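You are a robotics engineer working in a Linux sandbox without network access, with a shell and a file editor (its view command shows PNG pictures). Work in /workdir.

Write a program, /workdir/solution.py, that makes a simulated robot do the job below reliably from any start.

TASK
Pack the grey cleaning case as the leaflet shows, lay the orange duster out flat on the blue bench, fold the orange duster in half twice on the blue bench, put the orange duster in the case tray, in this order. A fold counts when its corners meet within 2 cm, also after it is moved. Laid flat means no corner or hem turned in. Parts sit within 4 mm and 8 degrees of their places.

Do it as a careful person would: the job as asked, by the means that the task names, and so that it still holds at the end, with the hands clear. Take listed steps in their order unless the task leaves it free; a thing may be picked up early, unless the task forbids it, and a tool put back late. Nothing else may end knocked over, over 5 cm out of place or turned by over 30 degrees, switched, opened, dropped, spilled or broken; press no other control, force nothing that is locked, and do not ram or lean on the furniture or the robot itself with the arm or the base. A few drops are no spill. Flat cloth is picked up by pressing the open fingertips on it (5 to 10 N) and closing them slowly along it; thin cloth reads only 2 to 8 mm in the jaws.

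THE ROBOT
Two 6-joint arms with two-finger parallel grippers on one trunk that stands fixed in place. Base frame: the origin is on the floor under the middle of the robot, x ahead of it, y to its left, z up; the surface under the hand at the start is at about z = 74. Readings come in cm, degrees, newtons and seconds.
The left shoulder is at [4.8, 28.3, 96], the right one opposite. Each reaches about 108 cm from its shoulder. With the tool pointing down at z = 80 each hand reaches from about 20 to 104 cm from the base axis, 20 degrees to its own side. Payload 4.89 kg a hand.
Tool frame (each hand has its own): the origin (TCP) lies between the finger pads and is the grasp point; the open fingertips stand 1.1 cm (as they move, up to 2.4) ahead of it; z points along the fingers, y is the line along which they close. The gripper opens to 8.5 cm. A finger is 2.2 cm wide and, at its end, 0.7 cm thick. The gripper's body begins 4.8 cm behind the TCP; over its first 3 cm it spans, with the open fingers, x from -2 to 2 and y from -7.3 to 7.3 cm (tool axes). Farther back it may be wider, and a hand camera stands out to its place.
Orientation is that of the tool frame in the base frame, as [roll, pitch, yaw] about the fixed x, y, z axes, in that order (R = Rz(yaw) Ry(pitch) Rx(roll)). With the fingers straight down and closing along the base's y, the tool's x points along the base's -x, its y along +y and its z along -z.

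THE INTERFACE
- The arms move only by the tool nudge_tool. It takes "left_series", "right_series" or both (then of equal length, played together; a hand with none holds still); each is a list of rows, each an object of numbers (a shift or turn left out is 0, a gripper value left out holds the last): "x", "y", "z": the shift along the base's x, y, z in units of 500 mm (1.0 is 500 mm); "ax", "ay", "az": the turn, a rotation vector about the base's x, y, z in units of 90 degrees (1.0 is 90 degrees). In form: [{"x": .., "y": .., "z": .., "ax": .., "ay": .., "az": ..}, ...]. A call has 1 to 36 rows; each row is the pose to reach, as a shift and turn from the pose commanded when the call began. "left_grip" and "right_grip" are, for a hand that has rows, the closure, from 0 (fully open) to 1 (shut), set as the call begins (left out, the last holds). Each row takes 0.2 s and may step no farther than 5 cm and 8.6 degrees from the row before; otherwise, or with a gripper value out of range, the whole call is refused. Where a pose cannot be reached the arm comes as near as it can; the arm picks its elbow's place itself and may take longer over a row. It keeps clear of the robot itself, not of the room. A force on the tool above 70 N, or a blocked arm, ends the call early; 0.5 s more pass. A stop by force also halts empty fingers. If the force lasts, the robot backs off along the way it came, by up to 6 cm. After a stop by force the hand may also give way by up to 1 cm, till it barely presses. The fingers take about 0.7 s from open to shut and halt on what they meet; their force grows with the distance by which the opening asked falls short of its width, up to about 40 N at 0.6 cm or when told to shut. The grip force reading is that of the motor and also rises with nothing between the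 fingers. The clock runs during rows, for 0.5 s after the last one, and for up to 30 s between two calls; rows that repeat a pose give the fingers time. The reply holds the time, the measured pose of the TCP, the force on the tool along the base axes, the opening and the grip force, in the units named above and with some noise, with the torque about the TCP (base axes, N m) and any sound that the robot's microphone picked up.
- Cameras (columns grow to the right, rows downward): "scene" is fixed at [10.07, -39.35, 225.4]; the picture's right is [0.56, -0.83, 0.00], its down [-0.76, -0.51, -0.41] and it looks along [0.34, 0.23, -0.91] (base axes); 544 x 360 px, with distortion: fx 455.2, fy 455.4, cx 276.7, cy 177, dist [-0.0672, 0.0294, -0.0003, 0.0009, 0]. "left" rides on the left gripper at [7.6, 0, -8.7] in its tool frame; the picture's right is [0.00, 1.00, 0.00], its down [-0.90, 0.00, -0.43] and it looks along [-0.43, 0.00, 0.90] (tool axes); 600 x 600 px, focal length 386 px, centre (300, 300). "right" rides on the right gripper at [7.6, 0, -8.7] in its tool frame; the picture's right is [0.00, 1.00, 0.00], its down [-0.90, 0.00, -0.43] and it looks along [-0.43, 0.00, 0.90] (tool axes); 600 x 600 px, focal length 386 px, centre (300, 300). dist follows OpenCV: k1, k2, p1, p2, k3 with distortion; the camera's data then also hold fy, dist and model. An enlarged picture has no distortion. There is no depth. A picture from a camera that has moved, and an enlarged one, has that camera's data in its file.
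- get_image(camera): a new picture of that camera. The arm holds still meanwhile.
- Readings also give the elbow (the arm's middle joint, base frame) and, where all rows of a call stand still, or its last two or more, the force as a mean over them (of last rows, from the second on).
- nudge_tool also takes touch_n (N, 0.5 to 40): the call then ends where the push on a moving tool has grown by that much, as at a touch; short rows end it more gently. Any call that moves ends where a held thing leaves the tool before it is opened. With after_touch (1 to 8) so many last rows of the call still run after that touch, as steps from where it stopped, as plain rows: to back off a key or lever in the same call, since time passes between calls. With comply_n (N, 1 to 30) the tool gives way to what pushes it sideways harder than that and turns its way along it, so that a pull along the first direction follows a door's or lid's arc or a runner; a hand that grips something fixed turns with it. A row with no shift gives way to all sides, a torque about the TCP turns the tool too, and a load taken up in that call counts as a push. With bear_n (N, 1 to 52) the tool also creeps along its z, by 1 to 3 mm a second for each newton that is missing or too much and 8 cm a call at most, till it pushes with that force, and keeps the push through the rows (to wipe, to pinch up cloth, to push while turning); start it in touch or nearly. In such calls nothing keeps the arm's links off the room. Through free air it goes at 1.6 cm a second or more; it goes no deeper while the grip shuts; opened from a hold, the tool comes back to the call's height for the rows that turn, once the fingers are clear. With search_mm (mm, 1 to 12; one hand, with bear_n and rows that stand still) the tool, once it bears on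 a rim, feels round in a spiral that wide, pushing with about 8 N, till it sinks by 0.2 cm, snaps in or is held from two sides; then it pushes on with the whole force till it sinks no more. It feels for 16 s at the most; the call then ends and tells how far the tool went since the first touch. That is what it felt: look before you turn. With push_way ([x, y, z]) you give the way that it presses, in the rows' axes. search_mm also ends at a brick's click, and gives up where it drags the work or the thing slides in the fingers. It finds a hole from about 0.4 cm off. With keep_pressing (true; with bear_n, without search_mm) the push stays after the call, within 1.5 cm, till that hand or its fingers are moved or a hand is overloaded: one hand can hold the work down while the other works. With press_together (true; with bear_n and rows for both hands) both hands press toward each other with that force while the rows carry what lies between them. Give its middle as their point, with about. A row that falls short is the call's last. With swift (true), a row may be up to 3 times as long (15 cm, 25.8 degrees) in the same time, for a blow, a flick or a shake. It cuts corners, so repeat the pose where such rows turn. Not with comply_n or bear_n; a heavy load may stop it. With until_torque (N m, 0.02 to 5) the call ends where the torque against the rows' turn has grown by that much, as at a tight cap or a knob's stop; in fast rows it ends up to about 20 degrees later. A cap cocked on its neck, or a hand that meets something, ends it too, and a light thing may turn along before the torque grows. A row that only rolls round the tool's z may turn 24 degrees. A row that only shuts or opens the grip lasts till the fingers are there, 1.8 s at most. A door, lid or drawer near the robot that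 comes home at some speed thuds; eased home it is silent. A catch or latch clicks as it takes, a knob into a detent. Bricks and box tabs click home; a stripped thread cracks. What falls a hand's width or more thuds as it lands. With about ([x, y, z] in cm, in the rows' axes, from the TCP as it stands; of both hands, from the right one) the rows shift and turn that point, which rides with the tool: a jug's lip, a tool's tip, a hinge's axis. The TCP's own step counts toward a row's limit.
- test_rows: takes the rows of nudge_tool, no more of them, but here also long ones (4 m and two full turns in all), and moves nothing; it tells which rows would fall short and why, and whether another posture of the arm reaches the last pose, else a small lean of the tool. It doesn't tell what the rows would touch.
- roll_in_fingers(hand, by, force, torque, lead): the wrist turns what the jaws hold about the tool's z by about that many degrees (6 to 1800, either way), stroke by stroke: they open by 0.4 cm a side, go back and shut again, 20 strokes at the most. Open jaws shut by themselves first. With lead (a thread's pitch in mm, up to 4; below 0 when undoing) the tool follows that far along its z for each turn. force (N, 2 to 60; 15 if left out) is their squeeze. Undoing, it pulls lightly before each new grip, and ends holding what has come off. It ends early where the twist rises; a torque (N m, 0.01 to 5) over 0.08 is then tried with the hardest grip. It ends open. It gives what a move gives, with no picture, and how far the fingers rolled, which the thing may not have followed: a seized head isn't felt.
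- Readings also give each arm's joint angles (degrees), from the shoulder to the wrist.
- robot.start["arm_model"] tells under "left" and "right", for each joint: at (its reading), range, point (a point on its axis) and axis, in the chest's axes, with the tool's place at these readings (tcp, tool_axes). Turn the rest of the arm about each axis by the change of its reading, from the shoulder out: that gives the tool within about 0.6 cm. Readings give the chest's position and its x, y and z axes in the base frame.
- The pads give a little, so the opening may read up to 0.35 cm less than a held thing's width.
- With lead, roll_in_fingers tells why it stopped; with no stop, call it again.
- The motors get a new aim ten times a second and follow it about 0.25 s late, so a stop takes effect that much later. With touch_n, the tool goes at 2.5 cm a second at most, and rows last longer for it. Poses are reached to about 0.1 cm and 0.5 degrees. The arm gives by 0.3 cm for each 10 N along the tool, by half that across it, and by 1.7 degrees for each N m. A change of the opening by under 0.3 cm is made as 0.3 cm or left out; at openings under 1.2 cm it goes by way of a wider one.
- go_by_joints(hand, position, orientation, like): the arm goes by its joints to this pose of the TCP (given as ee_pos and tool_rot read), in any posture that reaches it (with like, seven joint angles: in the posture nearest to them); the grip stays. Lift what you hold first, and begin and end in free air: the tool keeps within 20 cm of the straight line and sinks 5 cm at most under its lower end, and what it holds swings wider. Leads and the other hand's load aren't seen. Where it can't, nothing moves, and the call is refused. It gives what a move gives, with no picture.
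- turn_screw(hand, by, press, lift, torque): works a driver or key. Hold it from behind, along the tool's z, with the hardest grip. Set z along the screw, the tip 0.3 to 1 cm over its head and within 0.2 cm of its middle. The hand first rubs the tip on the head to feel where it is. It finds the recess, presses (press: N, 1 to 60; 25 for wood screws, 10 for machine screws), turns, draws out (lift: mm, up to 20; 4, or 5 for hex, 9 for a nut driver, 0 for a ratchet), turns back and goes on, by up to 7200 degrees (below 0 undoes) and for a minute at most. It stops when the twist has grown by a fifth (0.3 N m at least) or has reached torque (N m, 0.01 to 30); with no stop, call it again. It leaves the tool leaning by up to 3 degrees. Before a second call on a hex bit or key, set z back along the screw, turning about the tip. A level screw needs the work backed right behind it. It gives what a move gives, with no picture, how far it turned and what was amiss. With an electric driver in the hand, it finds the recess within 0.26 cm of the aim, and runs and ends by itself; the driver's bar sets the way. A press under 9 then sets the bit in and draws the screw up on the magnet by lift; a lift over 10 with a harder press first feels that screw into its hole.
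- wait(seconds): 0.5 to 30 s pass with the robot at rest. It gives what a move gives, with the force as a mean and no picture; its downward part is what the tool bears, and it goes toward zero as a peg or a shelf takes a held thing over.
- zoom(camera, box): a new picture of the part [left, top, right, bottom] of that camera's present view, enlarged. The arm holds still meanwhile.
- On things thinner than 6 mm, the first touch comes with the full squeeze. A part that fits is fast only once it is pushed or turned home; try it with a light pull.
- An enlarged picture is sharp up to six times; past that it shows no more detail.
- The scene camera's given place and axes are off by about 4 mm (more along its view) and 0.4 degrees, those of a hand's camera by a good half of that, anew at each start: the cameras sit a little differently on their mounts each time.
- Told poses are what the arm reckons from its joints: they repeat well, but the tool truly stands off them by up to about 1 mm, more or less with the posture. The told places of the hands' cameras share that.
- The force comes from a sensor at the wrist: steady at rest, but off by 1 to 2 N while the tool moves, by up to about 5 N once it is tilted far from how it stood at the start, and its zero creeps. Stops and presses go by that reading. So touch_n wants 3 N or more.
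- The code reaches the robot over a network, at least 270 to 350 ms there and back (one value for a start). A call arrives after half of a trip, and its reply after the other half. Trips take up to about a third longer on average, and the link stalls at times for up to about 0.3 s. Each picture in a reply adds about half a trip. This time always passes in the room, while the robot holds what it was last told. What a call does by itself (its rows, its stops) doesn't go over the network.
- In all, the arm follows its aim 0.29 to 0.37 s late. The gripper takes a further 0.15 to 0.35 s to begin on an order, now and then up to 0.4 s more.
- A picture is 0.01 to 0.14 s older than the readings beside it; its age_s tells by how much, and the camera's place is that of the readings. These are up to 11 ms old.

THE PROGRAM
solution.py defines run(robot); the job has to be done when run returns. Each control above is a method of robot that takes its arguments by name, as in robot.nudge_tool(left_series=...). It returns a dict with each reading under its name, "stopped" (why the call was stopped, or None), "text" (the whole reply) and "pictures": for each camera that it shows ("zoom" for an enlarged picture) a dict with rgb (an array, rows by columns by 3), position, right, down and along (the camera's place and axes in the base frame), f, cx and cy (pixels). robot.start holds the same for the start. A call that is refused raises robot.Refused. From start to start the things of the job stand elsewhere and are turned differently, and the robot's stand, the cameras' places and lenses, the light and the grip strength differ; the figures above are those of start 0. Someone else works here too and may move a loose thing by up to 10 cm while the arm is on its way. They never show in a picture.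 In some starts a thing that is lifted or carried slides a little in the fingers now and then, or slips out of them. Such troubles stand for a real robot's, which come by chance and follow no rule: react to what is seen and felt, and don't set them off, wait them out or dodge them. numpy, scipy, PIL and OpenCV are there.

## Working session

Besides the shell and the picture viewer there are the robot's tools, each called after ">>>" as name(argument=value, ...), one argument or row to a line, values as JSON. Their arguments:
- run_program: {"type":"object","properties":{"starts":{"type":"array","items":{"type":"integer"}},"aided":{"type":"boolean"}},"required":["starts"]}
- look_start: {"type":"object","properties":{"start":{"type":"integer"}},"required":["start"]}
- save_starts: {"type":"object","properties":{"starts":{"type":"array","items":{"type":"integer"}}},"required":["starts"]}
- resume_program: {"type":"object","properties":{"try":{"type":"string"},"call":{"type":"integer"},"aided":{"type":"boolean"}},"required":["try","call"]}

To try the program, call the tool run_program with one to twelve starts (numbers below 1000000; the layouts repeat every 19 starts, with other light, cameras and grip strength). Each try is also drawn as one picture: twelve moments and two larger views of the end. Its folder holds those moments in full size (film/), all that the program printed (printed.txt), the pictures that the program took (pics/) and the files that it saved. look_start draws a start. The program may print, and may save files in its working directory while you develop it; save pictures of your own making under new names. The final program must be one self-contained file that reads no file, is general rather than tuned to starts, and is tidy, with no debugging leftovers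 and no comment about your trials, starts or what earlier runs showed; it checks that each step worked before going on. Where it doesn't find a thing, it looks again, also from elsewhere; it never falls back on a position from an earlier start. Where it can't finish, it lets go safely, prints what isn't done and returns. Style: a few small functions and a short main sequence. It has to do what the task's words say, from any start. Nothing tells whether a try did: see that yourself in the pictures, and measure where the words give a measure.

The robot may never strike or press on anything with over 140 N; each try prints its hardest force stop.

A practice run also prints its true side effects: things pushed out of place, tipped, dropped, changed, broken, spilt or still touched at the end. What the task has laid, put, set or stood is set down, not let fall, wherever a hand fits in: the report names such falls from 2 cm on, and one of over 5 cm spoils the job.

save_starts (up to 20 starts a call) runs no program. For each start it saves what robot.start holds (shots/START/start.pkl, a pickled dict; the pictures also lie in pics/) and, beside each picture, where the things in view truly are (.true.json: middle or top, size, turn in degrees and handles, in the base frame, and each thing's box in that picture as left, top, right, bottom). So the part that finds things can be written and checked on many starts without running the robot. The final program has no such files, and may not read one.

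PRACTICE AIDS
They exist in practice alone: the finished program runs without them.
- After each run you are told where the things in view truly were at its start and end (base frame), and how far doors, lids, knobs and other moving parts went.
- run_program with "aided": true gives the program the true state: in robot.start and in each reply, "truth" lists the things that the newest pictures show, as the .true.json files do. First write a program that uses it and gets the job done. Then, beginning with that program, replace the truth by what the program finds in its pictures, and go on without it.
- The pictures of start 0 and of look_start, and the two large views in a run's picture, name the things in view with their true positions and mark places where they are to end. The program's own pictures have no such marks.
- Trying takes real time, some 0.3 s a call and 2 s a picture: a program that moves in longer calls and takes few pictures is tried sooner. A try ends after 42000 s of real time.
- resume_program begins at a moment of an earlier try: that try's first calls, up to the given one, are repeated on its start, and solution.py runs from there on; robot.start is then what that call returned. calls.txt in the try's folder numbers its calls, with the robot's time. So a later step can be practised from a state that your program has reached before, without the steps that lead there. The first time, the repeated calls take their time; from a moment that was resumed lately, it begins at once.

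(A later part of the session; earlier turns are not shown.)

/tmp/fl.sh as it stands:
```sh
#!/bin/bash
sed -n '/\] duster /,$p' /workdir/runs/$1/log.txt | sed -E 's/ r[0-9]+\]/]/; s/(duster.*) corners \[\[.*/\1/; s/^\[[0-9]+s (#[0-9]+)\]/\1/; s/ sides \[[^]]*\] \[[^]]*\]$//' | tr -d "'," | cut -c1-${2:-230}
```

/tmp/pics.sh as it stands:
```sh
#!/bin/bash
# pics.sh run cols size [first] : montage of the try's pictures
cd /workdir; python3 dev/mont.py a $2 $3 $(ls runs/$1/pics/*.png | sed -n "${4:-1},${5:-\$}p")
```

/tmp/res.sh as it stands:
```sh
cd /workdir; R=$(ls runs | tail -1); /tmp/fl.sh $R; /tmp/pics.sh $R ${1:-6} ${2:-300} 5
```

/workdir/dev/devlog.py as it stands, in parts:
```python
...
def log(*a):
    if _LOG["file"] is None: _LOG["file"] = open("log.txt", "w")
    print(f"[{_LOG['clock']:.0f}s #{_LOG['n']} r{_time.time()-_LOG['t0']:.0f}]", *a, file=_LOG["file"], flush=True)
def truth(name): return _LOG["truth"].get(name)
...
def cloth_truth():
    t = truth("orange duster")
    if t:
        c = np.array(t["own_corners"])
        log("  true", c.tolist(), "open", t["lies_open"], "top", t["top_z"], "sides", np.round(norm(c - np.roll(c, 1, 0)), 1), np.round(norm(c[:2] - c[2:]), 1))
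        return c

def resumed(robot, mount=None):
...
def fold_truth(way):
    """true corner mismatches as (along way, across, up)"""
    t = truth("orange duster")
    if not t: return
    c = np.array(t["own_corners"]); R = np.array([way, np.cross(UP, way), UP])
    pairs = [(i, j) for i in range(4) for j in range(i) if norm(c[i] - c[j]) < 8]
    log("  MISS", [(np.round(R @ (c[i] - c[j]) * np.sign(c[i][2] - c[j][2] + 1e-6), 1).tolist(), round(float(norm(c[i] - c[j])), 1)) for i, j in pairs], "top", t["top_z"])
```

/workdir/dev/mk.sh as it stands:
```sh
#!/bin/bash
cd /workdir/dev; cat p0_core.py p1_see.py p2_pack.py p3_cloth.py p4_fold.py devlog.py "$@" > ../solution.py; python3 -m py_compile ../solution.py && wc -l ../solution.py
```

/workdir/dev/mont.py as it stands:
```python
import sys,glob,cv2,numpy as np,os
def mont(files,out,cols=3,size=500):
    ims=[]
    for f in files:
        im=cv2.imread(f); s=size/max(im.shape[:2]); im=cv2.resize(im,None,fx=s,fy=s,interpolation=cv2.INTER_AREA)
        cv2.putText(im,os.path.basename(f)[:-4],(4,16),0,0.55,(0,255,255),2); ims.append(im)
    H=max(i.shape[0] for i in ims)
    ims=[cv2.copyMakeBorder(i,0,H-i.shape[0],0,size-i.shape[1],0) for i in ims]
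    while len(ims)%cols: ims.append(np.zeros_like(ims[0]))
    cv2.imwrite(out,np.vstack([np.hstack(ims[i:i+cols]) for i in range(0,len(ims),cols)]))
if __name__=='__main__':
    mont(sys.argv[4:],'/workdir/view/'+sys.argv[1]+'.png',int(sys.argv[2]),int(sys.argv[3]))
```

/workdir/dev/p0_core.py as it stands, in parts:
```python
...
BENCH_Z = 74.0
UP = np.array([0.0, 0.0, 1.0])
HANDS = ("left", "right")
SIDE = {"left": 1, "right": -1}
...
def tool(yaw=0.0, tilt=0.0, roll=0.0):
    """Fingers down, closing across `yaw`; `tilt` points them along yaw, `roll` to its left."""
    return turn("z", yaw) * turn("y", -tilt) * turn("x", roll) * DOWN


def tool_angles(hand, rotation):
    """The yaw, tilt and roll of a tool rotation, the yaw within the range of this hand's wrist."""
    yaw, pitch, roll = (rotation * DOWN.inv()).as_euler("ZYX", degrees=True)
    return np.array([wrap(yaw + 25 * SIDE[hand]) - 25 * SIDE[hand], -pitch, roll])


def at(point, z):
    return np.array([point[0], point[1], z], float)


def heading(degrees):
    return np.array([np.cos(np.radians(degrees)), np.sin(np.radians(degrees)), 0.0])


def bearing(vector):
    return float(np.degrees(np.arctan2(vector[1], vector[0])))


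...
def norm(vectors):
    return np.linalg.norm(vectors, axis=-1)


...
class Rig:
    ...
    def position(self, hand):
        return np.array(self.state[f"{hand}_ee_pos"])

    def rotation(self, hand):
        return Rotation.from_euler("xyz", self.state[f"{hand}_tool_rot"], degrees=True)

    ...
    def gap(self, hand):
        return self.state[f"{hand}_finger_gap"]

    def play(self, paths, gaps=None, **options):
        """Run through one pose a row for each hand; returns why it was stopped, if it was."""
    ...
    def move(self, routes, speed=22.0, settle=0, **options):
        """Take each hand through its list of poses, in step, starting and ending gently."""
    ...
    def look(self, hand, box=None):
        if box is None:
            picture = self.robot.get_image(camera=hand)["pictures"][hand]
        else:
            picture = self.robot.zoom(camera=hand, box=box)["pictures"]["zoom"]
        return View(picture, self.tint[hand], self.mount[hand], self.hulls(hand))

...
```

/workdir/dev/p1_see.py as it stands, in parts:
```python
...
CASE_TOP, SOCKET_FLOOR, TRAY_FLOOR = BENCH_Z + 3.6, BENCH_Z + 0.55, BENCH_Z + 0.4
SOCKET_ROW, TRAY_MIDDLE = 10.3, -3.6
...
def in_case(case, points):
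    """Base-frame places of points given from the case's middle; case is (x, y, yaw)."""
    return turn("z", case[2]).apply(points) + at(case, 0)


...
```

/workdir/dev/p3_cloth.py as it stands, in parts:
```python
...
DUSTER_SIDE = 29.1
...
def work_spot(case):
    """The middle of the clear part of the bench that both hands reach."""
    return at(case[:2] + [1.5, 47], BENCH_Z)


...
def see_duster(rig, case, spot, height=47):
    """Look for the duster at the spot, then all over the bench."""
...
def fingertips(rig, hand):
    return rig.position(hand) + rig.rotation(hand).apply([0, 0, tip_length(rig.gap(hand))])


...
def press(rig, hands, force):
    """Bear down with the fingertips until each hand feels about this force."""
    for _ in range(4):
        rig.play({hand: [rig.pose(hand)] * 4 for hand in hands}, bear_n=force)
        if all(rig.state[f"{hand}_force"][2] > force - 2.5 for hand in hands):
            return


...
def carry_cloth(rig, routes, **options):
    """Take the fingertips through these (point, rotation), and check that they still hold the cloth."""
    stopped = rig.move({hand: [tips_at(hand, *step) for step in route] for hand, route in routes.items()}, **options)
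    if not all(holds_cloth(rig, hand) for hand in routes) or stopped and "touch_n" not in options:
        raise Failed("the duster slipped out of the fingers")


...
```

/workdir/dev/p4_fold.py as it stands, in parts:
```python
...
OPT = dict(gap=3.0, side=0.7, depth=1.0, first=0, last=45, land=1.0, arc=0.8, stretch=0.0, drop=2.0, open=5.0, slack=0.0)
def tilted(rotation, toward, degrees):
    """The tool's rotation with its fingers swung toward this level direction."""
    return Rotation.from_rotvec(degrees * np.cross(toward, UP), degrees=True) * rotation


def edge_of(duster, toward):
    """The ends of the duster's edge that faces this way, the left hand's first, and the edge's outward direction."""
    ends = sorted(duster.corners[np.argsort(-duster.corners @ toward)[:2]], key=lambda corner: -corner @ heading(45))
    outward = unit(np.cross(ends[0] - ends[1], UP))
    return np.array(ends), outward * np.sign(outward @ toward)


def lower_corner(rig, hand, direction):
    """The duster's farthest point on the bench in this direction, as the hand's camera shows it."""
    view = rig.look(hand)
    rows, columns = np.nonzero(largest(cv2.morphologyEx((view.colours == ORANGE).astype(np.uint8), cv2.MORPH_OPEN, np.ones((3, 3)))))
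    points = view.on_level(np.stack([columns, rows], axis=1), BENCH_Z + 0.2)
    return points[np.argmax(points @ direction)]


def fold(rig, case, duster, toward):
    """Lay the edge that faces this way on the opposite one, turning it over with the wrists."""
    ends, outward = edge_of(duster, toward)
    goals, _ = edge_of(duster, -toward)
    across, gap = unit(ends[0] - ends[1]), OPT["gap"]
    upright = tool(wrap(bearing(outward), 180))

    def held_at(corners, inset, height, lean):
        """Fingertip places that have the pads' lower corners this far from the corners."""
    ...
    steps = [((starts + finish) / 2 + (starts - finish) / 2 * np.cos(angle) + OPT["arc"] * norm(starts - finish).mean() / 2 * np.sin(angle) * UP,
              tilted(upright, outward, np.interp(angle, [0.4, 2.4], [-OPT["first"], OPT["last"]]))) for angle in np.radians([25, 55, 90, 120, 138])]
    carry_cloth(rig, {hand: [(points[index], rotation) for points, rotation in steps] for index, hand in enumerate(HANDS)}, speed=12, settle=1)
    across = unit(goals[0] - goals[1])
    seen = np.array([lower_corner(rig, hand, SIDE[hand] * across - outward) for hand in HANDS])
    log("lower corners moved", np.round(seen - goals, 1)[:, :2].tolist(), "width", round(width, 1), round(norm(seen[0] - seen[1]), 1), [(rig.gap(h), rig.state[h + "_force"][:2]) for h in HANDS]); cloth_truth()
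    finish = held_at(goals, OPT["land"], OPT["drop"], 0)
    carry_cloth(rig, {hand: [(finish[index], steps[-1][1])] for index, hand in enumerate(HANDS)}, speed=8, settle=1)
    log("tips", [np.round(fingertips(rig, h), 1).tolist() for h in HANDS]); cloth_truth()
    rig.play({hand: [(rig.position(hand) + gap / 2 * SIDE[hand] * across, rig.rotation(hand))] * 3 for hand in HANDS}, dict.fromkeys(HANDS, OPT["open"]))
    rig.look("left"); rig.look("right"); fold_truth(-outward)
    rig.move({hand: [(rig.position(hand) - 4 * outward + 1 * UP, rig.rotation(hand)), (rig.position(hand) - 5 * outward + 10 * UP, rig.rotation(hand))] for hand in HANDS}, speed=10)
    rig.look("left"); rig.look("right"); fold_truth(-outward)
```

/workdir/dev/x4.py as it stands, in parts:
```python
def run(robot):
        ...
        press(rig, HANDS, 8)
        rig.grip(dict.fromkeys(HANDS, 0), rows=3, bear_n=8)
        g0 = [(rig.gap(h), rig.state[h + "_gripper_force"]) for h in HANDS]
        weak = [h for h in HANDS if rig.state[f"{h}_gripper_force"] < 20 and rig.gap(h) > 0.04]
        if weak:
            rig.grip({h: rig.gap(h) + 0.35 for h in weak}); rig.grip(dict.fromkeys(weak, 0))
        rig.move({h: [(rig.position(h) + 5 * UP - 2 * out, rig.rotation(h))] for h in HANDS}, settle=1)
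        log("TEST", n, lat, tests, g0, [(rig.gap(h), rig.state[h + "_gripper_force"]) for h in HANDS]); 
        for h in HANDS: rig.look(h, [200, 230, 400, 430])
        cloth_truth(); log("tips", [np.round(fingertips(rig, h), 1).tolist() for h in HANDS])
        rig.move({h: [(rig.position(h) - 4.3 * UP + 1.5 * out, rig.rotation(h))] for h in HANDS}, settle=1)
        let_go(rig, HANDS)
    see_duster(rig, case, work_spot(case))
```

View /workdir/view/a.png

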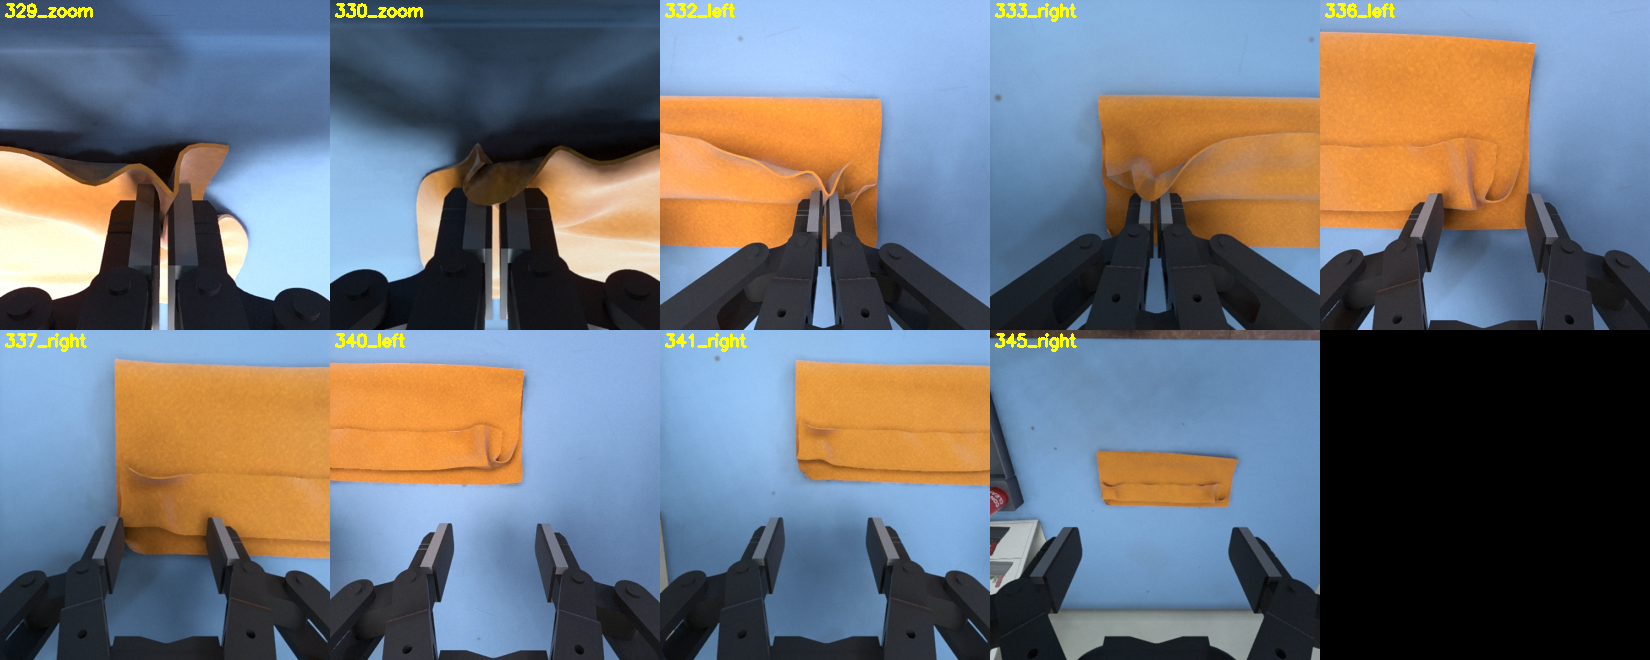

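```bash
cd /workdir/dev; python3 - <<'E'
s=open('old_clamp.txt').read()
head=s[:s.index("def fold(")]
head=head.replace(head[head.index("OPT = "):head.index("\n",head.index("OPT = "))],"OPT = dict(lean=5, gap=3.0, depth=3.3, side=1.5, tilt=0, land=3.0, give=0, arc=0.8, stretch=0.2, drop=1.5, tip=0, open=4.5, iron=0)")
head=head.replace('key=lambda corner: -corner @ heading(45))','key=lambda corner: -corner @ heading(135))')
head=head.replace('''def facing(hand, across, limit=-200):''','def facing(hand, across):').replace('''    yaw = tool_angles(hand, tool(bearing(-SIDE[hand] * across)))[0]
    return tool(max(yaw, limit), OPT["lean"])''','''    return tool(bearing(-SIDE[hand] * across), OPT["lean"])''').replace(", limit=-200","").replace(", limit)",")")
head=head.replace("    for h in HANDS: rig.look(h, [200, 230, 400, 430])\n","")
body='''def front_edge(case):
    return case[0] - 17.2


def carry_edge(rig, width, steps, **options):
    """Take the middle of the held edge through these (point, bearing of the line to the left hand)."""
    carry_cloth(rig, {hand: [(point + SIDE[hand] * width / 2 * heading(line), facing(hand, heading(line))) for point, line in steps]
                      for hand in HANDS}, **options)


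def lift_edge(rig, outward, hang):
    """Lift the held edge till the duster hangs free; returns the hands' distance and steps that turn the edge to face the robot."""
    left, right = (fingertips(rig, hand) for hand in HANDS)
    start, line = (left + right) / 2, bearing(left - right) % 360
    top = at(start - 0.5 * hang * outward, BENCH_Z + hang + 2)
    return norm(left - right) + OPT["stretch"], [(start + share * (top - start), line + max(share - 0.2, 0) / 0.8 * (90 - line)) for share in (0.2, 0.4, 0.6, 0.8, 1)]


def lay_edge(rig, width, end, line):
    carry_edge(rig, width, [(end + [1, 0, 1.5], line), (end, line)], speed=8, settle=1)
    log("tips", [np.round(fingertips(rig, h), 1).tolist() for h in HANDS], [rig.gap(h) for h in HANDS]); cloth_truth()
    rig.play({hand: [(rig.position(hand) - [OPT["iron"], 0, 0], rig.rotation(hand))] * 3 for hand in HANDS}, dict.fromkeys(HANDS, OPT["open"]))
    rig.move({hand: [(rig.position(hand) + 10 * UP, rig.rotation(hand))] for hand in HANDS})
    rig.look("left"); rig.look("right"); fold_truth(heading(180))
    rig.move({hand: [(rig.position(hand) + [0, 8 * SIDE[hand], 8], rig.rotation(hand))] for hand in HANDS})


def fold(rig, case, duster, toward):
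    """Hang the duster from the edge that faces this way, draw it over the bench's edge and lay the held half back."""
    ends, outward = clamp(rig, duster, toward)
    hang = DUSTER_SIDE - OPT["depth"]
    width, steps = lift_edge(rig, outward, hang)
    edge = at([front_edge(case), work_spot(case)[1]], BENCH_Z)
    steps += [(edge + offset, 90) for offset in ([-5, 0, hang + 2], [-5, 0, 4])]
    carry_edge(rig, width, steps, settle=2); cloth_truth()
    far, near = edge + [hang + 3, 0, 0], edge + [3 + OPT["land"], 0, 0]
    carry_edge(rig, width, [(far + 2.5 * UP, 90)], speed=12); cloth_truth()
    carry_edge(rig, width, [((far + near) / 2 + (far - near) / 2 * np.cos(angle) + OPT["arc"] * norm(far - near) / 2 * np.sin(angle) * UP, 90)
                            for angle in np.radians([35, 60, 90, 115, 130])], speed=12, settle=1)
    seen = np.array([lower_corner(rig, hand, np.array([-1, SIDE[hand], 0])) for hand in HANDS])
    log("lower corners", np.round(seen, 1)[:, :2].tolist(), "width", round(width, 1), round(norm(seen[0] - seen[1]), 1)); cloth_truth()
    line = bearing(seen[0] - seen[1])
    lay_edge(rig, width, at(seen.mean(axis=0) + OPT["land"] * heading(line - 90), BENCH_Z + OPT["drop"]), line)


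def stow(rig, case, duster):
    """Take the folded duster by its open edge and lay it in the tray."""
    ends, outward = clamp(rig, duster, heading(180))
    hang = DUSTER_SIDE / 2 - OPT["depth"]
    width, steps = lift_edge(rig, outward, hang + 4)
    end = in_case(case, [TRAY_MIDDLE - 7.2 + OPT["land"], 2, TRAY_FLOOR + OPT["drop"]])
    steps += [(end + offset, 90) for offset in ([hang + 1, 0, hang + 5], [hang + 1, 0, hang - 1.5], [2, 0, 2])]
    carry_edge(rig, width, steps, speed=14)
    lay_edge(rig, width, end, 90)
'''
open('p4_fold.py','w').write(head+body)
E
cat > x3.py <<'E'

def run(robot):
    rig = resumed(robot, [0.08, -0.011, -0.168, 0.229, 0.14, 0.066]); case = np.array([58.33, -33.54, 0])
    duster = see_duster(rig, case, work_spot(case))
    fold(rig, case, duster, heading(180))
    duster = see_duster(rig, case, work_spot(case) - [8, 0, 0], 36)
    OPT.update(lean=10, side=1.7, stretch=0, depth=4.2, gap=4.0, land=3.8, drop=1.8, open=5.5)
    fold(rig, case, duster, heading(-90))
    duster = see_duster(rig, case, duster.centre, 28)
    OPT.update(depth=4.6, gap=5.0, land=4.0, drop=1.0, open=6)
    stow(rig, case, duster)
    duster = see_duster(rig, case, in_case(case, [TRAY_MIDDLE, 0, TRAY_FLOOR]), 28)
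E
./mk.sh x3.py
```

```text
1438 ../solution.py
```

>>> resume_program(
  try="008_start3",
  call=267,
  aided=true,
)

```text
start 3: the program ran to its end; ended at 832 s after 57 calls; force stops 0; side effects: none; picture: runs/025_start3/film.png
truly, at the start (base frame, cm): contact cleaner can middle [49.1, 33.6, 80.2], turned -89.0 degrees; swab tube middle [44.9, 0.9, 78.4], turned 133.0 degrees; polish jar middle [57.0, 7.4, 76.7], turned 74.0 degrees; dusting brush middle [56.8, 24.8, 74.8], turned -117.0 degrees; spirit bottle middle [50.3, 40.6, 78.1], turned 8.0 degrees; dial oil vial middle [51.6, 16.1, 77.9], turned -91.0 degrees; orange duster middle [69.6, 23.5, 76.1], its own corners [[65.3, 21.3, 74.1], [71.4, 15.5, 74.1], [63.8, 23.5, 74.7], [72.0, 34.8, 74.1]], 23% lying open; blue bench top [74.8, -3.5, 74.0], turned -90.0 degrees; case tray top [54.7, -34.0, 74.4], turned -90.0 degrees; grey cleaning case middle [58.3, -34.0, 75.8], turned -90.0 degrees; leaflet middle [87.1, -39.0, 87.3], turned -87.0 degrees
truly, at the end (base frame, cm): contact cleaner can middle [68.6, -24.0, 80.8], turned 57.0 degrees; swab tube middle [68.5, -28.4, 79.0], turned 123.0 degrees; polish jar middle [68.6, -32.8, 77.4], turned 76.0 degrees; dusting brush middle [68.6, -36.9, 80.7], turned -90.0 degrees; spirit bottle middle [68.6, -40.4, 78.7], turned 8.0 degrees; dial oil vial middle [68.6, -44.1, 78.5], turned 79.0 degrees; orange duster middle [55.4, -31.3, 75.2], its own corners [[48.7, -25.4, 76.2], [49.6, -24.9, 74.7], [47.5, -25.2, 74.5], [57.2, -32.2, 74.5]], 25% lying open; blue bench top [74.8, -3.5, 74.0], turned -90.0 degrees; case tray top [54.7, -33.6, 74.4], turned -90.0 degrees; grey cleaning case middle [58.3, -33.6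, 75.8], turned -90.0 degrees; leaflet middle [87.1, -39.0, 87.3], turned -87.0 degrees
```

```bash
/tmp/res.sh 5 330
```

```text
#4 duster 836 sides [28.4 27.9 27.8 28.5]
#4   true [[43.5 -1.9 74.1] [71.1 -1.1 75.4] [71.8 27.4 74.5] [43.2 26.7 74.3]] open 0.98 top 75.4
#5 short [[0.0 -0.0 0.1] [0.0 0.0 0.0]]
#8 clamped [(0.21 31.2 False) (0.21 30.7 False)] [[45.3 24.7 74.2] [45.3 0.0 74.2]]
#8   true [[45.3 -1.8 74.0] [70.5 -1.1 75.4] [71.1 27.5 74.6] [44.2 26.7 74.1]] open 0.95 top 75.4
#9   true [[36.1 -0.8 77.5] [36.7 1.5 52.2] [38.1 29.6 52.7] [34.9 27.3 76.8]] open 0.13 top 79.1
#10   true [[69.9 -0.8 76.4] [44.4 0.8 74.1] [46.1 30.0 74.1] [68.8 27.4 75.6]] open 0.87 top 78.0
#13 lower corners [[46.0 29.6] [44.5 0.8]] width 24.8 28.9
#13   true [[51.2 -0.8 80.8] [44.4 0.8 74.1] [46.1 30.0 74.1] [50.0 27.4 80.1]] open 0.49 top 82.4
#14 tips [[49.0 27.4 75.4] [47.6 2.6 75.5]] [0.15 0.21]
#14   true [[47.4 0.8 75.3] [44.1 1.0 74.1] [46.0 30.0 74.1] [47.8 28.9 74.6]] open 0.51 top 76.9
#18   MISS [([-1.6 -0.0 0.2] 1.6) ([-1.0 1.2 0.2] 1.6)] top 75.6
#23 duster 432 sides [28.7 14.3 29.5 14.2]
#23   true [[45.9 1.1 74.3] [44.3 1.1 74.1] [45.9 30.1 74.1] [46.9 28.9 74.3]] open 0.51 top 75.6
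#24 short [[-0.0 -0.0 -0.0] [0.0 0.0 0.0]]
#27 clamped [(0.36 30.7 False) (0.75 23.7 False)] [[46.7 2.8 74.4] [57.2 2.0 74.2]]
#27   true [[46.7 2.7 74.6] [44.8 2.8 74.1] [45.8 28.4 74.1] [46.4 27.2 74.3]] open 0.46 top 76.4
#28   true [[35.9 18.8 77.9] [35.9 20.7 77.4] [34.6 21.1 50.6] [35.1 20.8 52.7]] open 0.06 top 79.7
#29   true [[69.0 18.8 76.7] [69.0 20.7 76.2] [43.2 19.3 74.8] [44.3 20.2 74.6]] open 0.45 top 78.5
#32 lower corners [[42.8 18.6] [43.8 5.7]] width 10.5 12.9
#32   true [[51.6 18.8 80.7] [51.6 20.7 80.2] [43.2 19.3 74.8] [44.3 20.2 74.5]] open 0.28 top 82.4
#33 tips [[46.7 17.7 75.8] [47.5 7.3 75.8]] [0.36 0.45]
#33   true [[46.6 17.8 76.1] [46.4 19.7 75.6] [43.1 19.3 74.8] [44.3 20.2 74.5]] open 0.26 top 77.8
#37   MISS [([0.9 1.6 0.8] 2.0) ([-2.0 1.2 0.5] 2.4) ([2.9 0.4 0.3] 2.9) ([-0.9 2.2 0.8] 2.5) ([1.8 -0.6 0.0] 1.9) ([1.1 1.0 0.3] 1.5)] top 76.9
#40 duster 225 sides [15.4 13.5 14.7 14.7]
#40   true [[45.1 18.1 75.3] [46.0 19.7 74.5] [43.1 19.3 74.8] [44.2 20.3 74.5]] open 0.26 top 76.9
#41 short [[-0.0 -0.1 -0.0] [0.0 -0.0 -0.0]]
#46 clamped [(0.84 22.0 False) (0.63 16.4 True)] [[45.4 17.2 74.7] [46.1 7.7 74.6]]
#46   true [[45.0 18.0 76.1] [45.1 19.3 74.8] [44.9 19.1 74.7] [42.9 19.7 74.8]] open 0.22 top 78.0
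#48 tips [[51.6 -26.8 75.6] [51.5 -36.3 75.4]] [0.45 0.6]
#48   true [[51.5 -26.2 77.3] [51.6 -24.7 75.9] [51.4 -24.9 75.7] [57.2 -32.2 74.5]] open 0.2 top 79.2
#52   MISS [([0.9 0.5 1.5] 1.8) ([-1.2 0.2 1.7] 2.1) ([-2.1 -0.3 0.2] 2.1)] top 77.4
#57 duster 223 sides [15.5 13.5 13.6 15.1]
#57   true [[48.7 -25.4 76.2] [49.6 -24.9 74.7] [47.5 -25.2 74.5] [57.2 -32.2 74.5]] open 0.25 top 77.4
```

View /workdir/view/a.png

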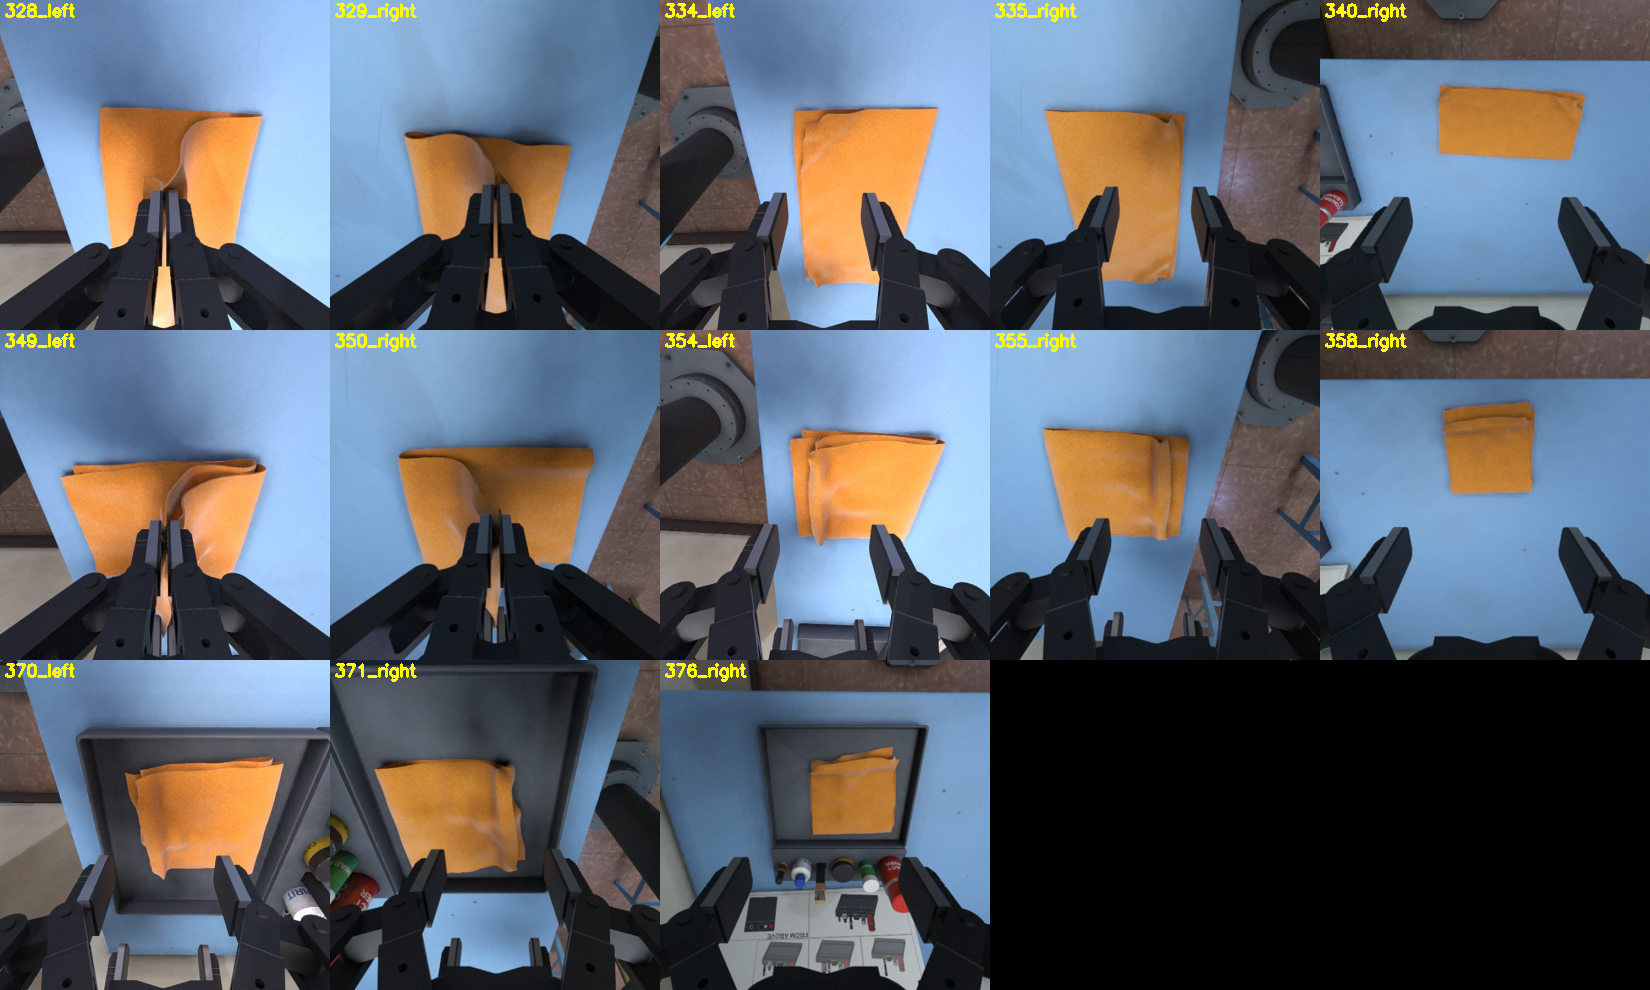

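```bash
cd /workdir/dev; python3 - <<'E'
s=open('p4_fold.py').read()
a=s.index("def lay_edge"); b=s.index("def fold(")
s=s[:a]+'''def lay_edge(rig, width, end, line):
    back = heading(line - 90)
    steps = ((0.5, 2.5, OPT["tip"]), (0, 0.3 * bool(OPT["tip"]), OPT["tip"]), (0, 0, 0))
    carry_cloth(rig, {hand: [(end + SIDE[hand] * width / 2 * heading(line) + x * back + z * UP, tilted(facing(hand, heading(line)), -back, tip)) for x, z, tip in steps]
                      for hand in HANDS}, speed=8, settle=1)
    t = truth("orange duster"); c = np.array(t["own_corners"])
    log("held corners from tips", [np.round(min(c[np.argsort(-c[:, 2])[:3]], key=lambda k: norm(k - fingertips(rig, h))) - fingertips(rig, h), 1).tolist() for h in HANDS], [rig.gap(h) for h in HANDS])
    if OPT["force"]:
        press(rig, HANDS, OPT["force"])
        rig.play({hand: [(rig.position(hand) - share * OPT["iron"] * back, rig.rotation(hand)) for share in (0.4, 0.8, 1, 1)] for hand in HANDS}, dict.fromkeys(HANDS, OPT["open"]), bear_n=OPT["force"])
    else:
        rig.play({hand: [(rig.position(hand) - OPT["iron"] * back, rig.rotation(hand))] * 3 for hand in HANDS}, dict.fromkeys(HANDS, OPT["open"]))
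    rig.move({hand: [(rig.position(hand) + 8 * UP, rig.rotation(hand)), (rig.position(hand) + [0, 3 * SIDE[hand], 12], rig.rotation(hand))] for hand in HANDS})
    rig.look("left"); fold_truth(heading(180))
    rig.move({hand: [(rig.position(hand) + [0, 5 * SIDE[hand], 8], rig.rotation(hand))] for hand in HANDS})


'''+s[b:]
s=s.replace("; cloth_truth()\n","\n").replace("    cloth_truth()\n","").replace("iron=0)","iron=0, force=0)")
s=s.replace('''    log("short", [np.round(rig.position(h) - routes[h][-1][0], 1).tolist() for h in HANDS])\n''','').replace(", [np.round(fingertips(rig, h), 1).tolist() for h in HANDS])",")")
s=s.replace('''    log("lower corners", np.round(seen, 1)[:, :2].tolist(), "width", round(width, 1), round(norm(seen[0] - seen[1]), 1))''','''    log("lower", np.round(seen[:, 0] - edge[0], 1), "width", round(width, 1), round(norm(seen[0] - seen[1]), 1))''')
open('p4_fold.py','w').write(s)
s=open('p3_cloth.py').read()
s=s.replace("            cloth_truth()\n","")
open('p3_cloth.py','w').write(s)
E
cat > x3.py <<'E'

def run(robot):
    rig = resumed(robot, [0.08, -0.011, -0.168, 0.229, 0.14, 0.066]); case = np.array([58.33, -33.54, 0])
    base = dict(OPT)
    for v in (dict(depth=5.2, land=5.2, tip=30, drop=0.8, force=4, iron=2.0, open=4.0),
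              dict(drop=3.5),
              dict(drop=0.8, force=4, iron=2.0, open=4.0),
              dict(depth=4.2, land=4.2, tip=20, drop=0.8, force=4, iron=2.0, open=4.0),
              dict(depth=5.2, land=5.2, tip=0, drop=0.8, force=4, iron=2.0, open=4.0),
              dict(depth=5.2, land=5.2, tip=30, drop=0.8, force=3, iron=2.5, open=5.0),
              dict(drop=5),
              dict(depth=4.2, land=4.2, tip=0, drop=0.8, force=4, iron=2.0, open=4.0)):
        OPT.update(base); OPT.update(v)
        duster = see_duster(rig, case, work_spot(case) - [6, 0, 0], 42)
        log("VARIANT", v)
        fold(rig, case, duster, heading(180))
E
./mk.sh x3.py
```

```text
1447 ../solution.py
```

>>> resume_program(
  try="008_start3",
  call=267,
  aided=true,
)

```text
start 3: the program crashed; ended at 1065 s after 139 calls; force stops 0; side effects: none; picture: runs/026_start3/film.png
truly, at the start (base frame, cm): contact cleaner can middle [49.1, 33.6, 80.2], turned -89.0 degrees; swab tube middle [44.9, 0.9, 78.4], turned 133.0 degrees; polish jar middle [57.0, 7.4, 76.7], turned 74.0 degrees; dusting brush middle [56.8, 24.8, 74.8], turned -117.0 degrees; spirit bottle middle [50.3, 40.6, 78.1], turned 8.0 degrees; dial oil vial middle [51.6, 16.1, 77.9], turned -91.0 degrees; orange duster middle [69.6, 23.5, 76.1], its own corners [[65.3, 21.3, 74.1], [71.4, 15.5, 74.1], [63.8, 23.5, 74.7], [72.0, 34.8, 74.1]], 23% lying open; blue bench top [74.8, -3.5, 74.0], turned -90.0 degrees; case tray top [54.7, -34.0, 74.4], turned -90.0 degrees; grey cleaning case middle [58.3, -34.0, 75.8], turned -90.0 degrees; leaflet middle [87.1, -39.0, 87.3], turned -87.0 degrees
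truly, at the end (base frame, cm): orange duster middle [55.4, 19.4, 75.5], its own corners [[57.6, 2.5, 75.3], [49.0, 14.1, 74.1], [54.0, 33.6, 74.9], [55.4, 28.6, 77.6]], 24% lying open
Traceback (most recent call last):
  File "solution.py", line 1447, in run
    fold(rig, case, duster, heading(180))
    ~~~~^^^^^^^^^^^^^^^^^^^^^^^^^^^^^^^^^
  File "solution.py", line 1361, in fold
    carry_edge(rig, width, steps, settle=2)
    ~~~~~~~~~~^^^^^^^^^^^^^^^^^^^^^^^^^^^^^
  File "solution.py", line 1325, in carry_edge
    carry_cloth(rig, {hand: [(point + SIDE[hand] * width / 2 * heading(line), facing(hand, heading(line))) for point, line in steps]
    ~~~~~~~~~~~^^^^^^^^^^^^^^^^^^^^^^^^^^^^^^^^^^^^^^^^^^^^^^^^^^^^^^^^^^^^^^^^^^^^^^^^^^^^^^^^^^^^^^^^^^^^^^^^^^^^^^^^^^^^^^^^^^^^^
  File "solution.py", line 1156, in carry_cloth
    raise Failed("the duster slipped out of the fingers")
<run_path>.Failed: the duster slipped out of the fingers
```

```bash
cd /workdir; R=$(ls runs | tail -1); /tmp/fl.sh $R; python3 dev/mont.py a 4 330 $(ls runs/$R/pics/*left.png | sed -n '4~2p')
```

```text
#4 duster 840 sides [28.2 28.1 28.  28.7]
#4 VARIANT {depth: 5.2 land: 5.2 tip: 30 drop: 0.8 force: 4 iron: 2.0 open: 4.0}
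#10 clamped [(0.24 31.2 True) (0.24 30.7 True)]
#15 lower [4.3 4.5] width 25.0 29.0
#16 held corners from tips [[-2.9 1.7 -0.2] [-2.9 -1.2 -0.1]] [0.24 0.24]
#20   MISS [([-0.3 -1.0 0.3] 1.1) ([0.3 1.5 0.7] 1.7)] top 76.9
#23 duster 429 sides [28.8 14.5 29.9 14.1]
#23 VARIANT {drop: 3.5}
#29 clamped [(0.21 23.0 True) (0.09 31.1 True)]
#34 lower [4.1 2.8] width 25.8 28.9
#35 held corners from tips [[-1.1 0.4 -0.8] [-0.2 -0.8 -3.0]] [0.21 0.09]
#38   MISS [([-2.4 0.1 0.2] 2.4) ([-2.0 1.7 0.3] 2.6)] top 77.0
#41 duster 390 sides [28.8 12.7 29.8 12.7]
#41 VARIANT {drop: 0.8 force: 4 iron: 2.0 open: 4.0}
#45 clamped [(0.27 30.9 False) (0.27 30.5 False)]
#50 lower [ 9.7 10.1] width 25.7 21.6
#51 held corners from tips [[-0.1 0.0 -0.1] [0.0 -1.6 0.0]] [0.27 0.27]
#55   MISS [([-1.6 1.7 0.5] 2.4)] top 76.5
#58 duster 301 sides [29.   7.7 27.3 10.2]
#58 VARIANT {depth: 4.2 land: 4.2 tip: 20 drop: 0.8 force: 4 iron: 2.0 open: 4.0}
#64 clamped [(0.48 31.1 True) (0.24 30.9 True)]
#69 lower [ 9.1 11.4] width 26.0 23.4
#70 held corners from tips [[-2.3 1.5 0.3] [-5.6 -1.9 -0.8]] [0.45 0.24]
#75   MISS [([0.7 -2.8 0.1] 2.9)] top 77.5
#78 duster 250 sides [27.8  6.8 28.4  8.9]
#78 VARIANT {depth: 5.2 land: 5.2 tip: 0 drop: 0.8 force: 4 iron: 2.0 open: 4.0}
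#84 clamped [(0.39 31.6 True) (0.24 31.0 True)]
#89 lower [ 8.6 12. ] width 24.7 24.8
#90 held corners from tips [[-3.0 2.8 1.3] [-2.6 -2.2 -0.4]] [0.39 0.24]
#94   MISS [([2.8 -3.9 0.9] 4.9)] top 77.5
#97 duster 278 sides [30.   6.9 28.3  5.7]
#97 VARIANT {depth: 5.2 land: 5.2 tip: 30 drop: 0.8 force: 3 iron: 2.5 open: 5.0}
#103 clamped [(0.45 30.6 False) (0.27 14.6 True)]
#108 lower [10.9 12.5] width 26.9 24.0
#109 held corners from tips [[-1.3 1.0 -0.4] [-2.6 -1.6 0.2]] [0.36 0.24]
#113   MISS [([-1.9 -4.4 0.1] 4.8)] top 78.1
#116 duster 222 sides [28.1  3.7 30.3  6.9]
#116 VARIANT {drop: 5}
#120 clamped [(0.45 31.3 False) (0.36 30.4 False)]
#125 lower [10.1 12.8] width 25.0 23.9
#126 held corners from tips [[0.1 -0.9 1.0] [0.0 -1.2 -0.1]] [0.45 0.33]
#129   MISS [([-1.4 5.0 2.7] 5.9)] top 77.9
#132 duster 192 sides [ 2.2 32.6  0.9 32. ]
#132 VARIANT {depth: 4.2 land: 4.2 tip: 0 drop: 0.8 force: 4 iron: 2.0 open: 4.0}
#138 clamped [(0.0 22.4 False) (0.0 24.9 False)]
```

View /workdir/view/a.png

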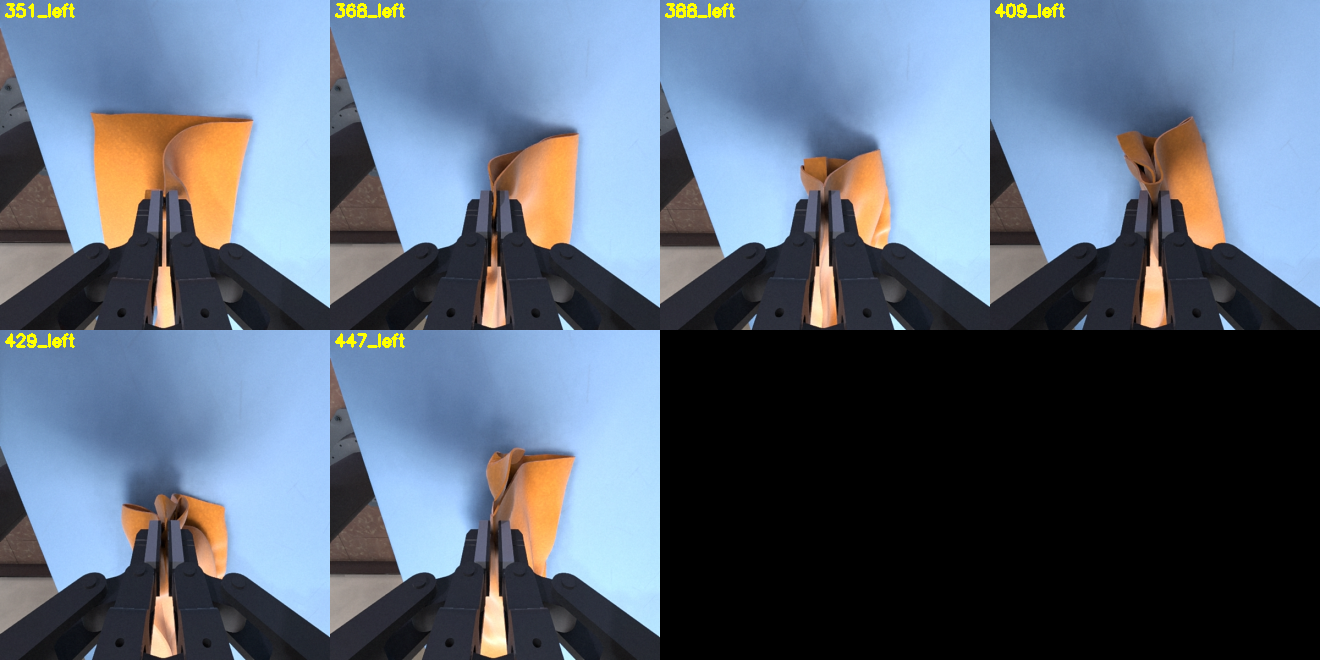

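```bash
cd /workdir; ls runs | tail -3; for s in 9 10; do echo == $s; grep -E "^\[" runs/007_start$s/log.txt | grep -vE "find |calib" | sed -E 's/ r[0-9]+\]/]/' | cut -c1-150 | awk 'NR<=70' | tr -d "'," | sed -E 's/^\[([0-9]+)s (#[0-9]+)\]/\2/' | tail -48; done
```

```text
024_start3
025_start3
026_start3
== 9
#80 close look polish jar 0.97 [48.72 -7.86 76.75  0.  ] []
#83 gripped 4.07 27.0
#85 case [ 48.3  -38.94   0.16] 0.21 [48.3 -39.0 75.8]
#87 lowered polish jar [0.   0.02 0.05] [0.1 0.0 1.2]
#91 seated polish jar 0.42
#94 grasp left (-77.00000000000001 2.5)
#96 close look dusting brush 0.81 [ 36.8  19.1  74.8 -75.5] [np.float64(0.38)]
#99 gripped 1.22 26.4
#104 gripped 1.22 26.2
#109 case [ 48.31 -38.95   0.26] 0.28 [48.3 -39.0 75.8]
#111 lowered dusting brush [0.01 0.05 2.96] [-0.7 0.3 0.1]
#112 searched [-0.56 -0.01  0.11]
#112 FAILED: the dusting brush did not go into its socket 3.19 1.22
#124 grasp left (-110.40020808363208 1.5)
#126 close look dusting brush 0.50 [  38.85  -35.44   75.1  -109.28] [np.float64(0.18)]
#129 gripped 0.0 21.3
#129 FAILED: the left hand missed the dusting brush 0.0 8.51
#137 grasp left (-110.42792886548956 2.5)
#139 close look dusting brush 0.50 [  38.83  -35.47   74.95 -109.12] [np.float64(0.17)]
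#142 gripped 0.0 21.6
#142 FAILED: the left hand missed the dusting brush 0.0 8.51
#150 grasp left (-111.90868362143387 1.5)
#152 close look dusting brush 0.50 [  38.97  -35.31   75.1  -110.6 ] [np.float64(0.18)]
#155 gripped 0.0 19.8
#155 FAILED: the left hand missed the dusting brush 0.0 8.51
#163 grasp left (-109.71974641445907 1.5)
#165 close look dusting brush 0.50 [  38.77  -35.65   74.35 -115.72] [np.float64(0.06)]
#168 gripped 0.0 20.5
#168 FAILED: the left hand missed the dusting brush 0.0 8.51
#176 grasp left (-110.40020808363208 1.5)
#178 close look dusting brush 0.50 [  38.94  -35.47   75.1  -110.4 ] [np.float64(0.17)]
#181 gripped 0.0 21.3
#181 FAILED: the left hand missed the dusting brush 0.0 8.51
#192 grasp left None
#194 close look dusting brush 0.38 [ 35.55 -45.2   75.1   77.2 ] [np.float64(0.2)]
#194 FAILED: the dusting brush is not where it was thought to be 8.51 8.51
#206 grasp left (-110.21684848707822 1.5)
#208 close look dusting brush 0.50 [  38.9   -35.44   75.1  -109.47] [np.float64(0.18)]
#211 gripped 0.0 20.2
#211 FAILED: the left hand missed the dusting brush 0.0 8.51
#219 grasp left None
#221 close look dusting brush 0.39 [ 35.52 -45.1   74.5   76.98] [np.float64(0.23)]
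#221 FAILED: the dusting brush is not where it was thought to be 8.51 8.51
#230 grasp left None
#232 close look dusting brush 0.39 [ 35.63 -45.13  74.8   77.73] [np.float64(0.23)]
#232 FAILED: the dusting brush is not where it was thought to be 8.51 8.51
#241 grasp left (-110.10136684010162 2.5)
#243 close look dusting brush 0.49 [  38.78  -35.49   74.8  -115.35] [np.float64(0.16)]
== 10
#49 FAILED: the swab tube did not get where it was carried 8.53 0.0
#53 grasp left None
#55 close look swab tube 0.91 [ 62.79  -9.89  75.36 158.31] [np.float64(0.49)]
#58 gripped 2.44 30.0
#66 grasp left (-88.50000000000001 2.5)
#68 close look swab tube 0.92 [ 64.3   -5.36  75.36 -89.81] [np.float64(0.53)]
#71 gripped 2.48 29.8
#76 gripped 2.64 30.1
#81 case [ 63.33 -28.88  -0.01] 0.22 [63.3 -29.0 75.8]
#83 lowered swab tube [0.06 0.   2.75] [0.1 0.3 -0.8]
#84 searched [ 0.09  0.68 -0.02]
#84 FAILED: the swab tube did not go into its socket 4.32 2.64
#99 grasp left None
#101 close look swab tube 0.73 [  63.15  -19.34   75.66 -154.58] [np.float64(0.38)]
#104 gripped 0.0 22.8
#104 FAILED: the left hand missed the swab tube 0.0 8.53
#112 grasp left None
#114 close look swab tube 0.78 [  63.09  -19.36   75.66 -155.07] [np.float64(0.41)]
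#117 gripped 0.0 24.0
#117 FAILED: the left hand missed the swab tube 0.0 8.53
#125 grasp left None
#127 close look swab tube 0.78 [  63.11  -19.16   76.26 -154.72] [np.float64(0.41)]
#130 gripped 0.0 23.4
#130 FAILED: the left hand missed the swab tube 0.0 8.53
#138 grasp left None
#140 close look swab tube 0.78 [  63.1   -19.3    75.81 -155.19] [np.float64(0.41)]
#143 gripped 0.0 24.0
#143 FAILED: the left hand missed the swab tube 0.0 8.53
#151 grasp left None
#153 close look swab tube 0.77 [  63.12  -19.34   75.66 -154.88] [np.float64(0.41)]
#156 gripped 0.0 22.1
#156 FAILED: the left hand missed the swab tube 0.0 8.53
#164 grasp left None
#166 close look swab tube 0.78 [  63.1   -19.34   75.66 -154.89] [np.float64(0.42)]
#169 gripped 0.0 23.9
#169 FAILED: the left hand missed the swab tube 0.0 8.53
#177 grasp left None
#179 close look swab tube 0.78 [  63.12  -19.3    75.81 -155.12] [np.float64(0.41)]
#182 gripped 0.0 24.4
#182 FAILED: the left hand missed the swab tube 0.0 8.53
#190 grasp left None
#192 close look swab tube 0.77 [  63.09  -19.18   76.26 -154.73] [np.float64(0.41)]
#195 gripped 0.0 23.3
#195 FAILED: the left hand missed the swab tube 0.0 8.53
#203 grasp left None
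#205 close look swab tube 0.78 [  63.1   -19.23   76.11 -154.54] [np.float64(0.41)]
#208 gripped 0.0 24.4
#208 FAILED: the left hand missed the swab tube 0.0 8.53
```

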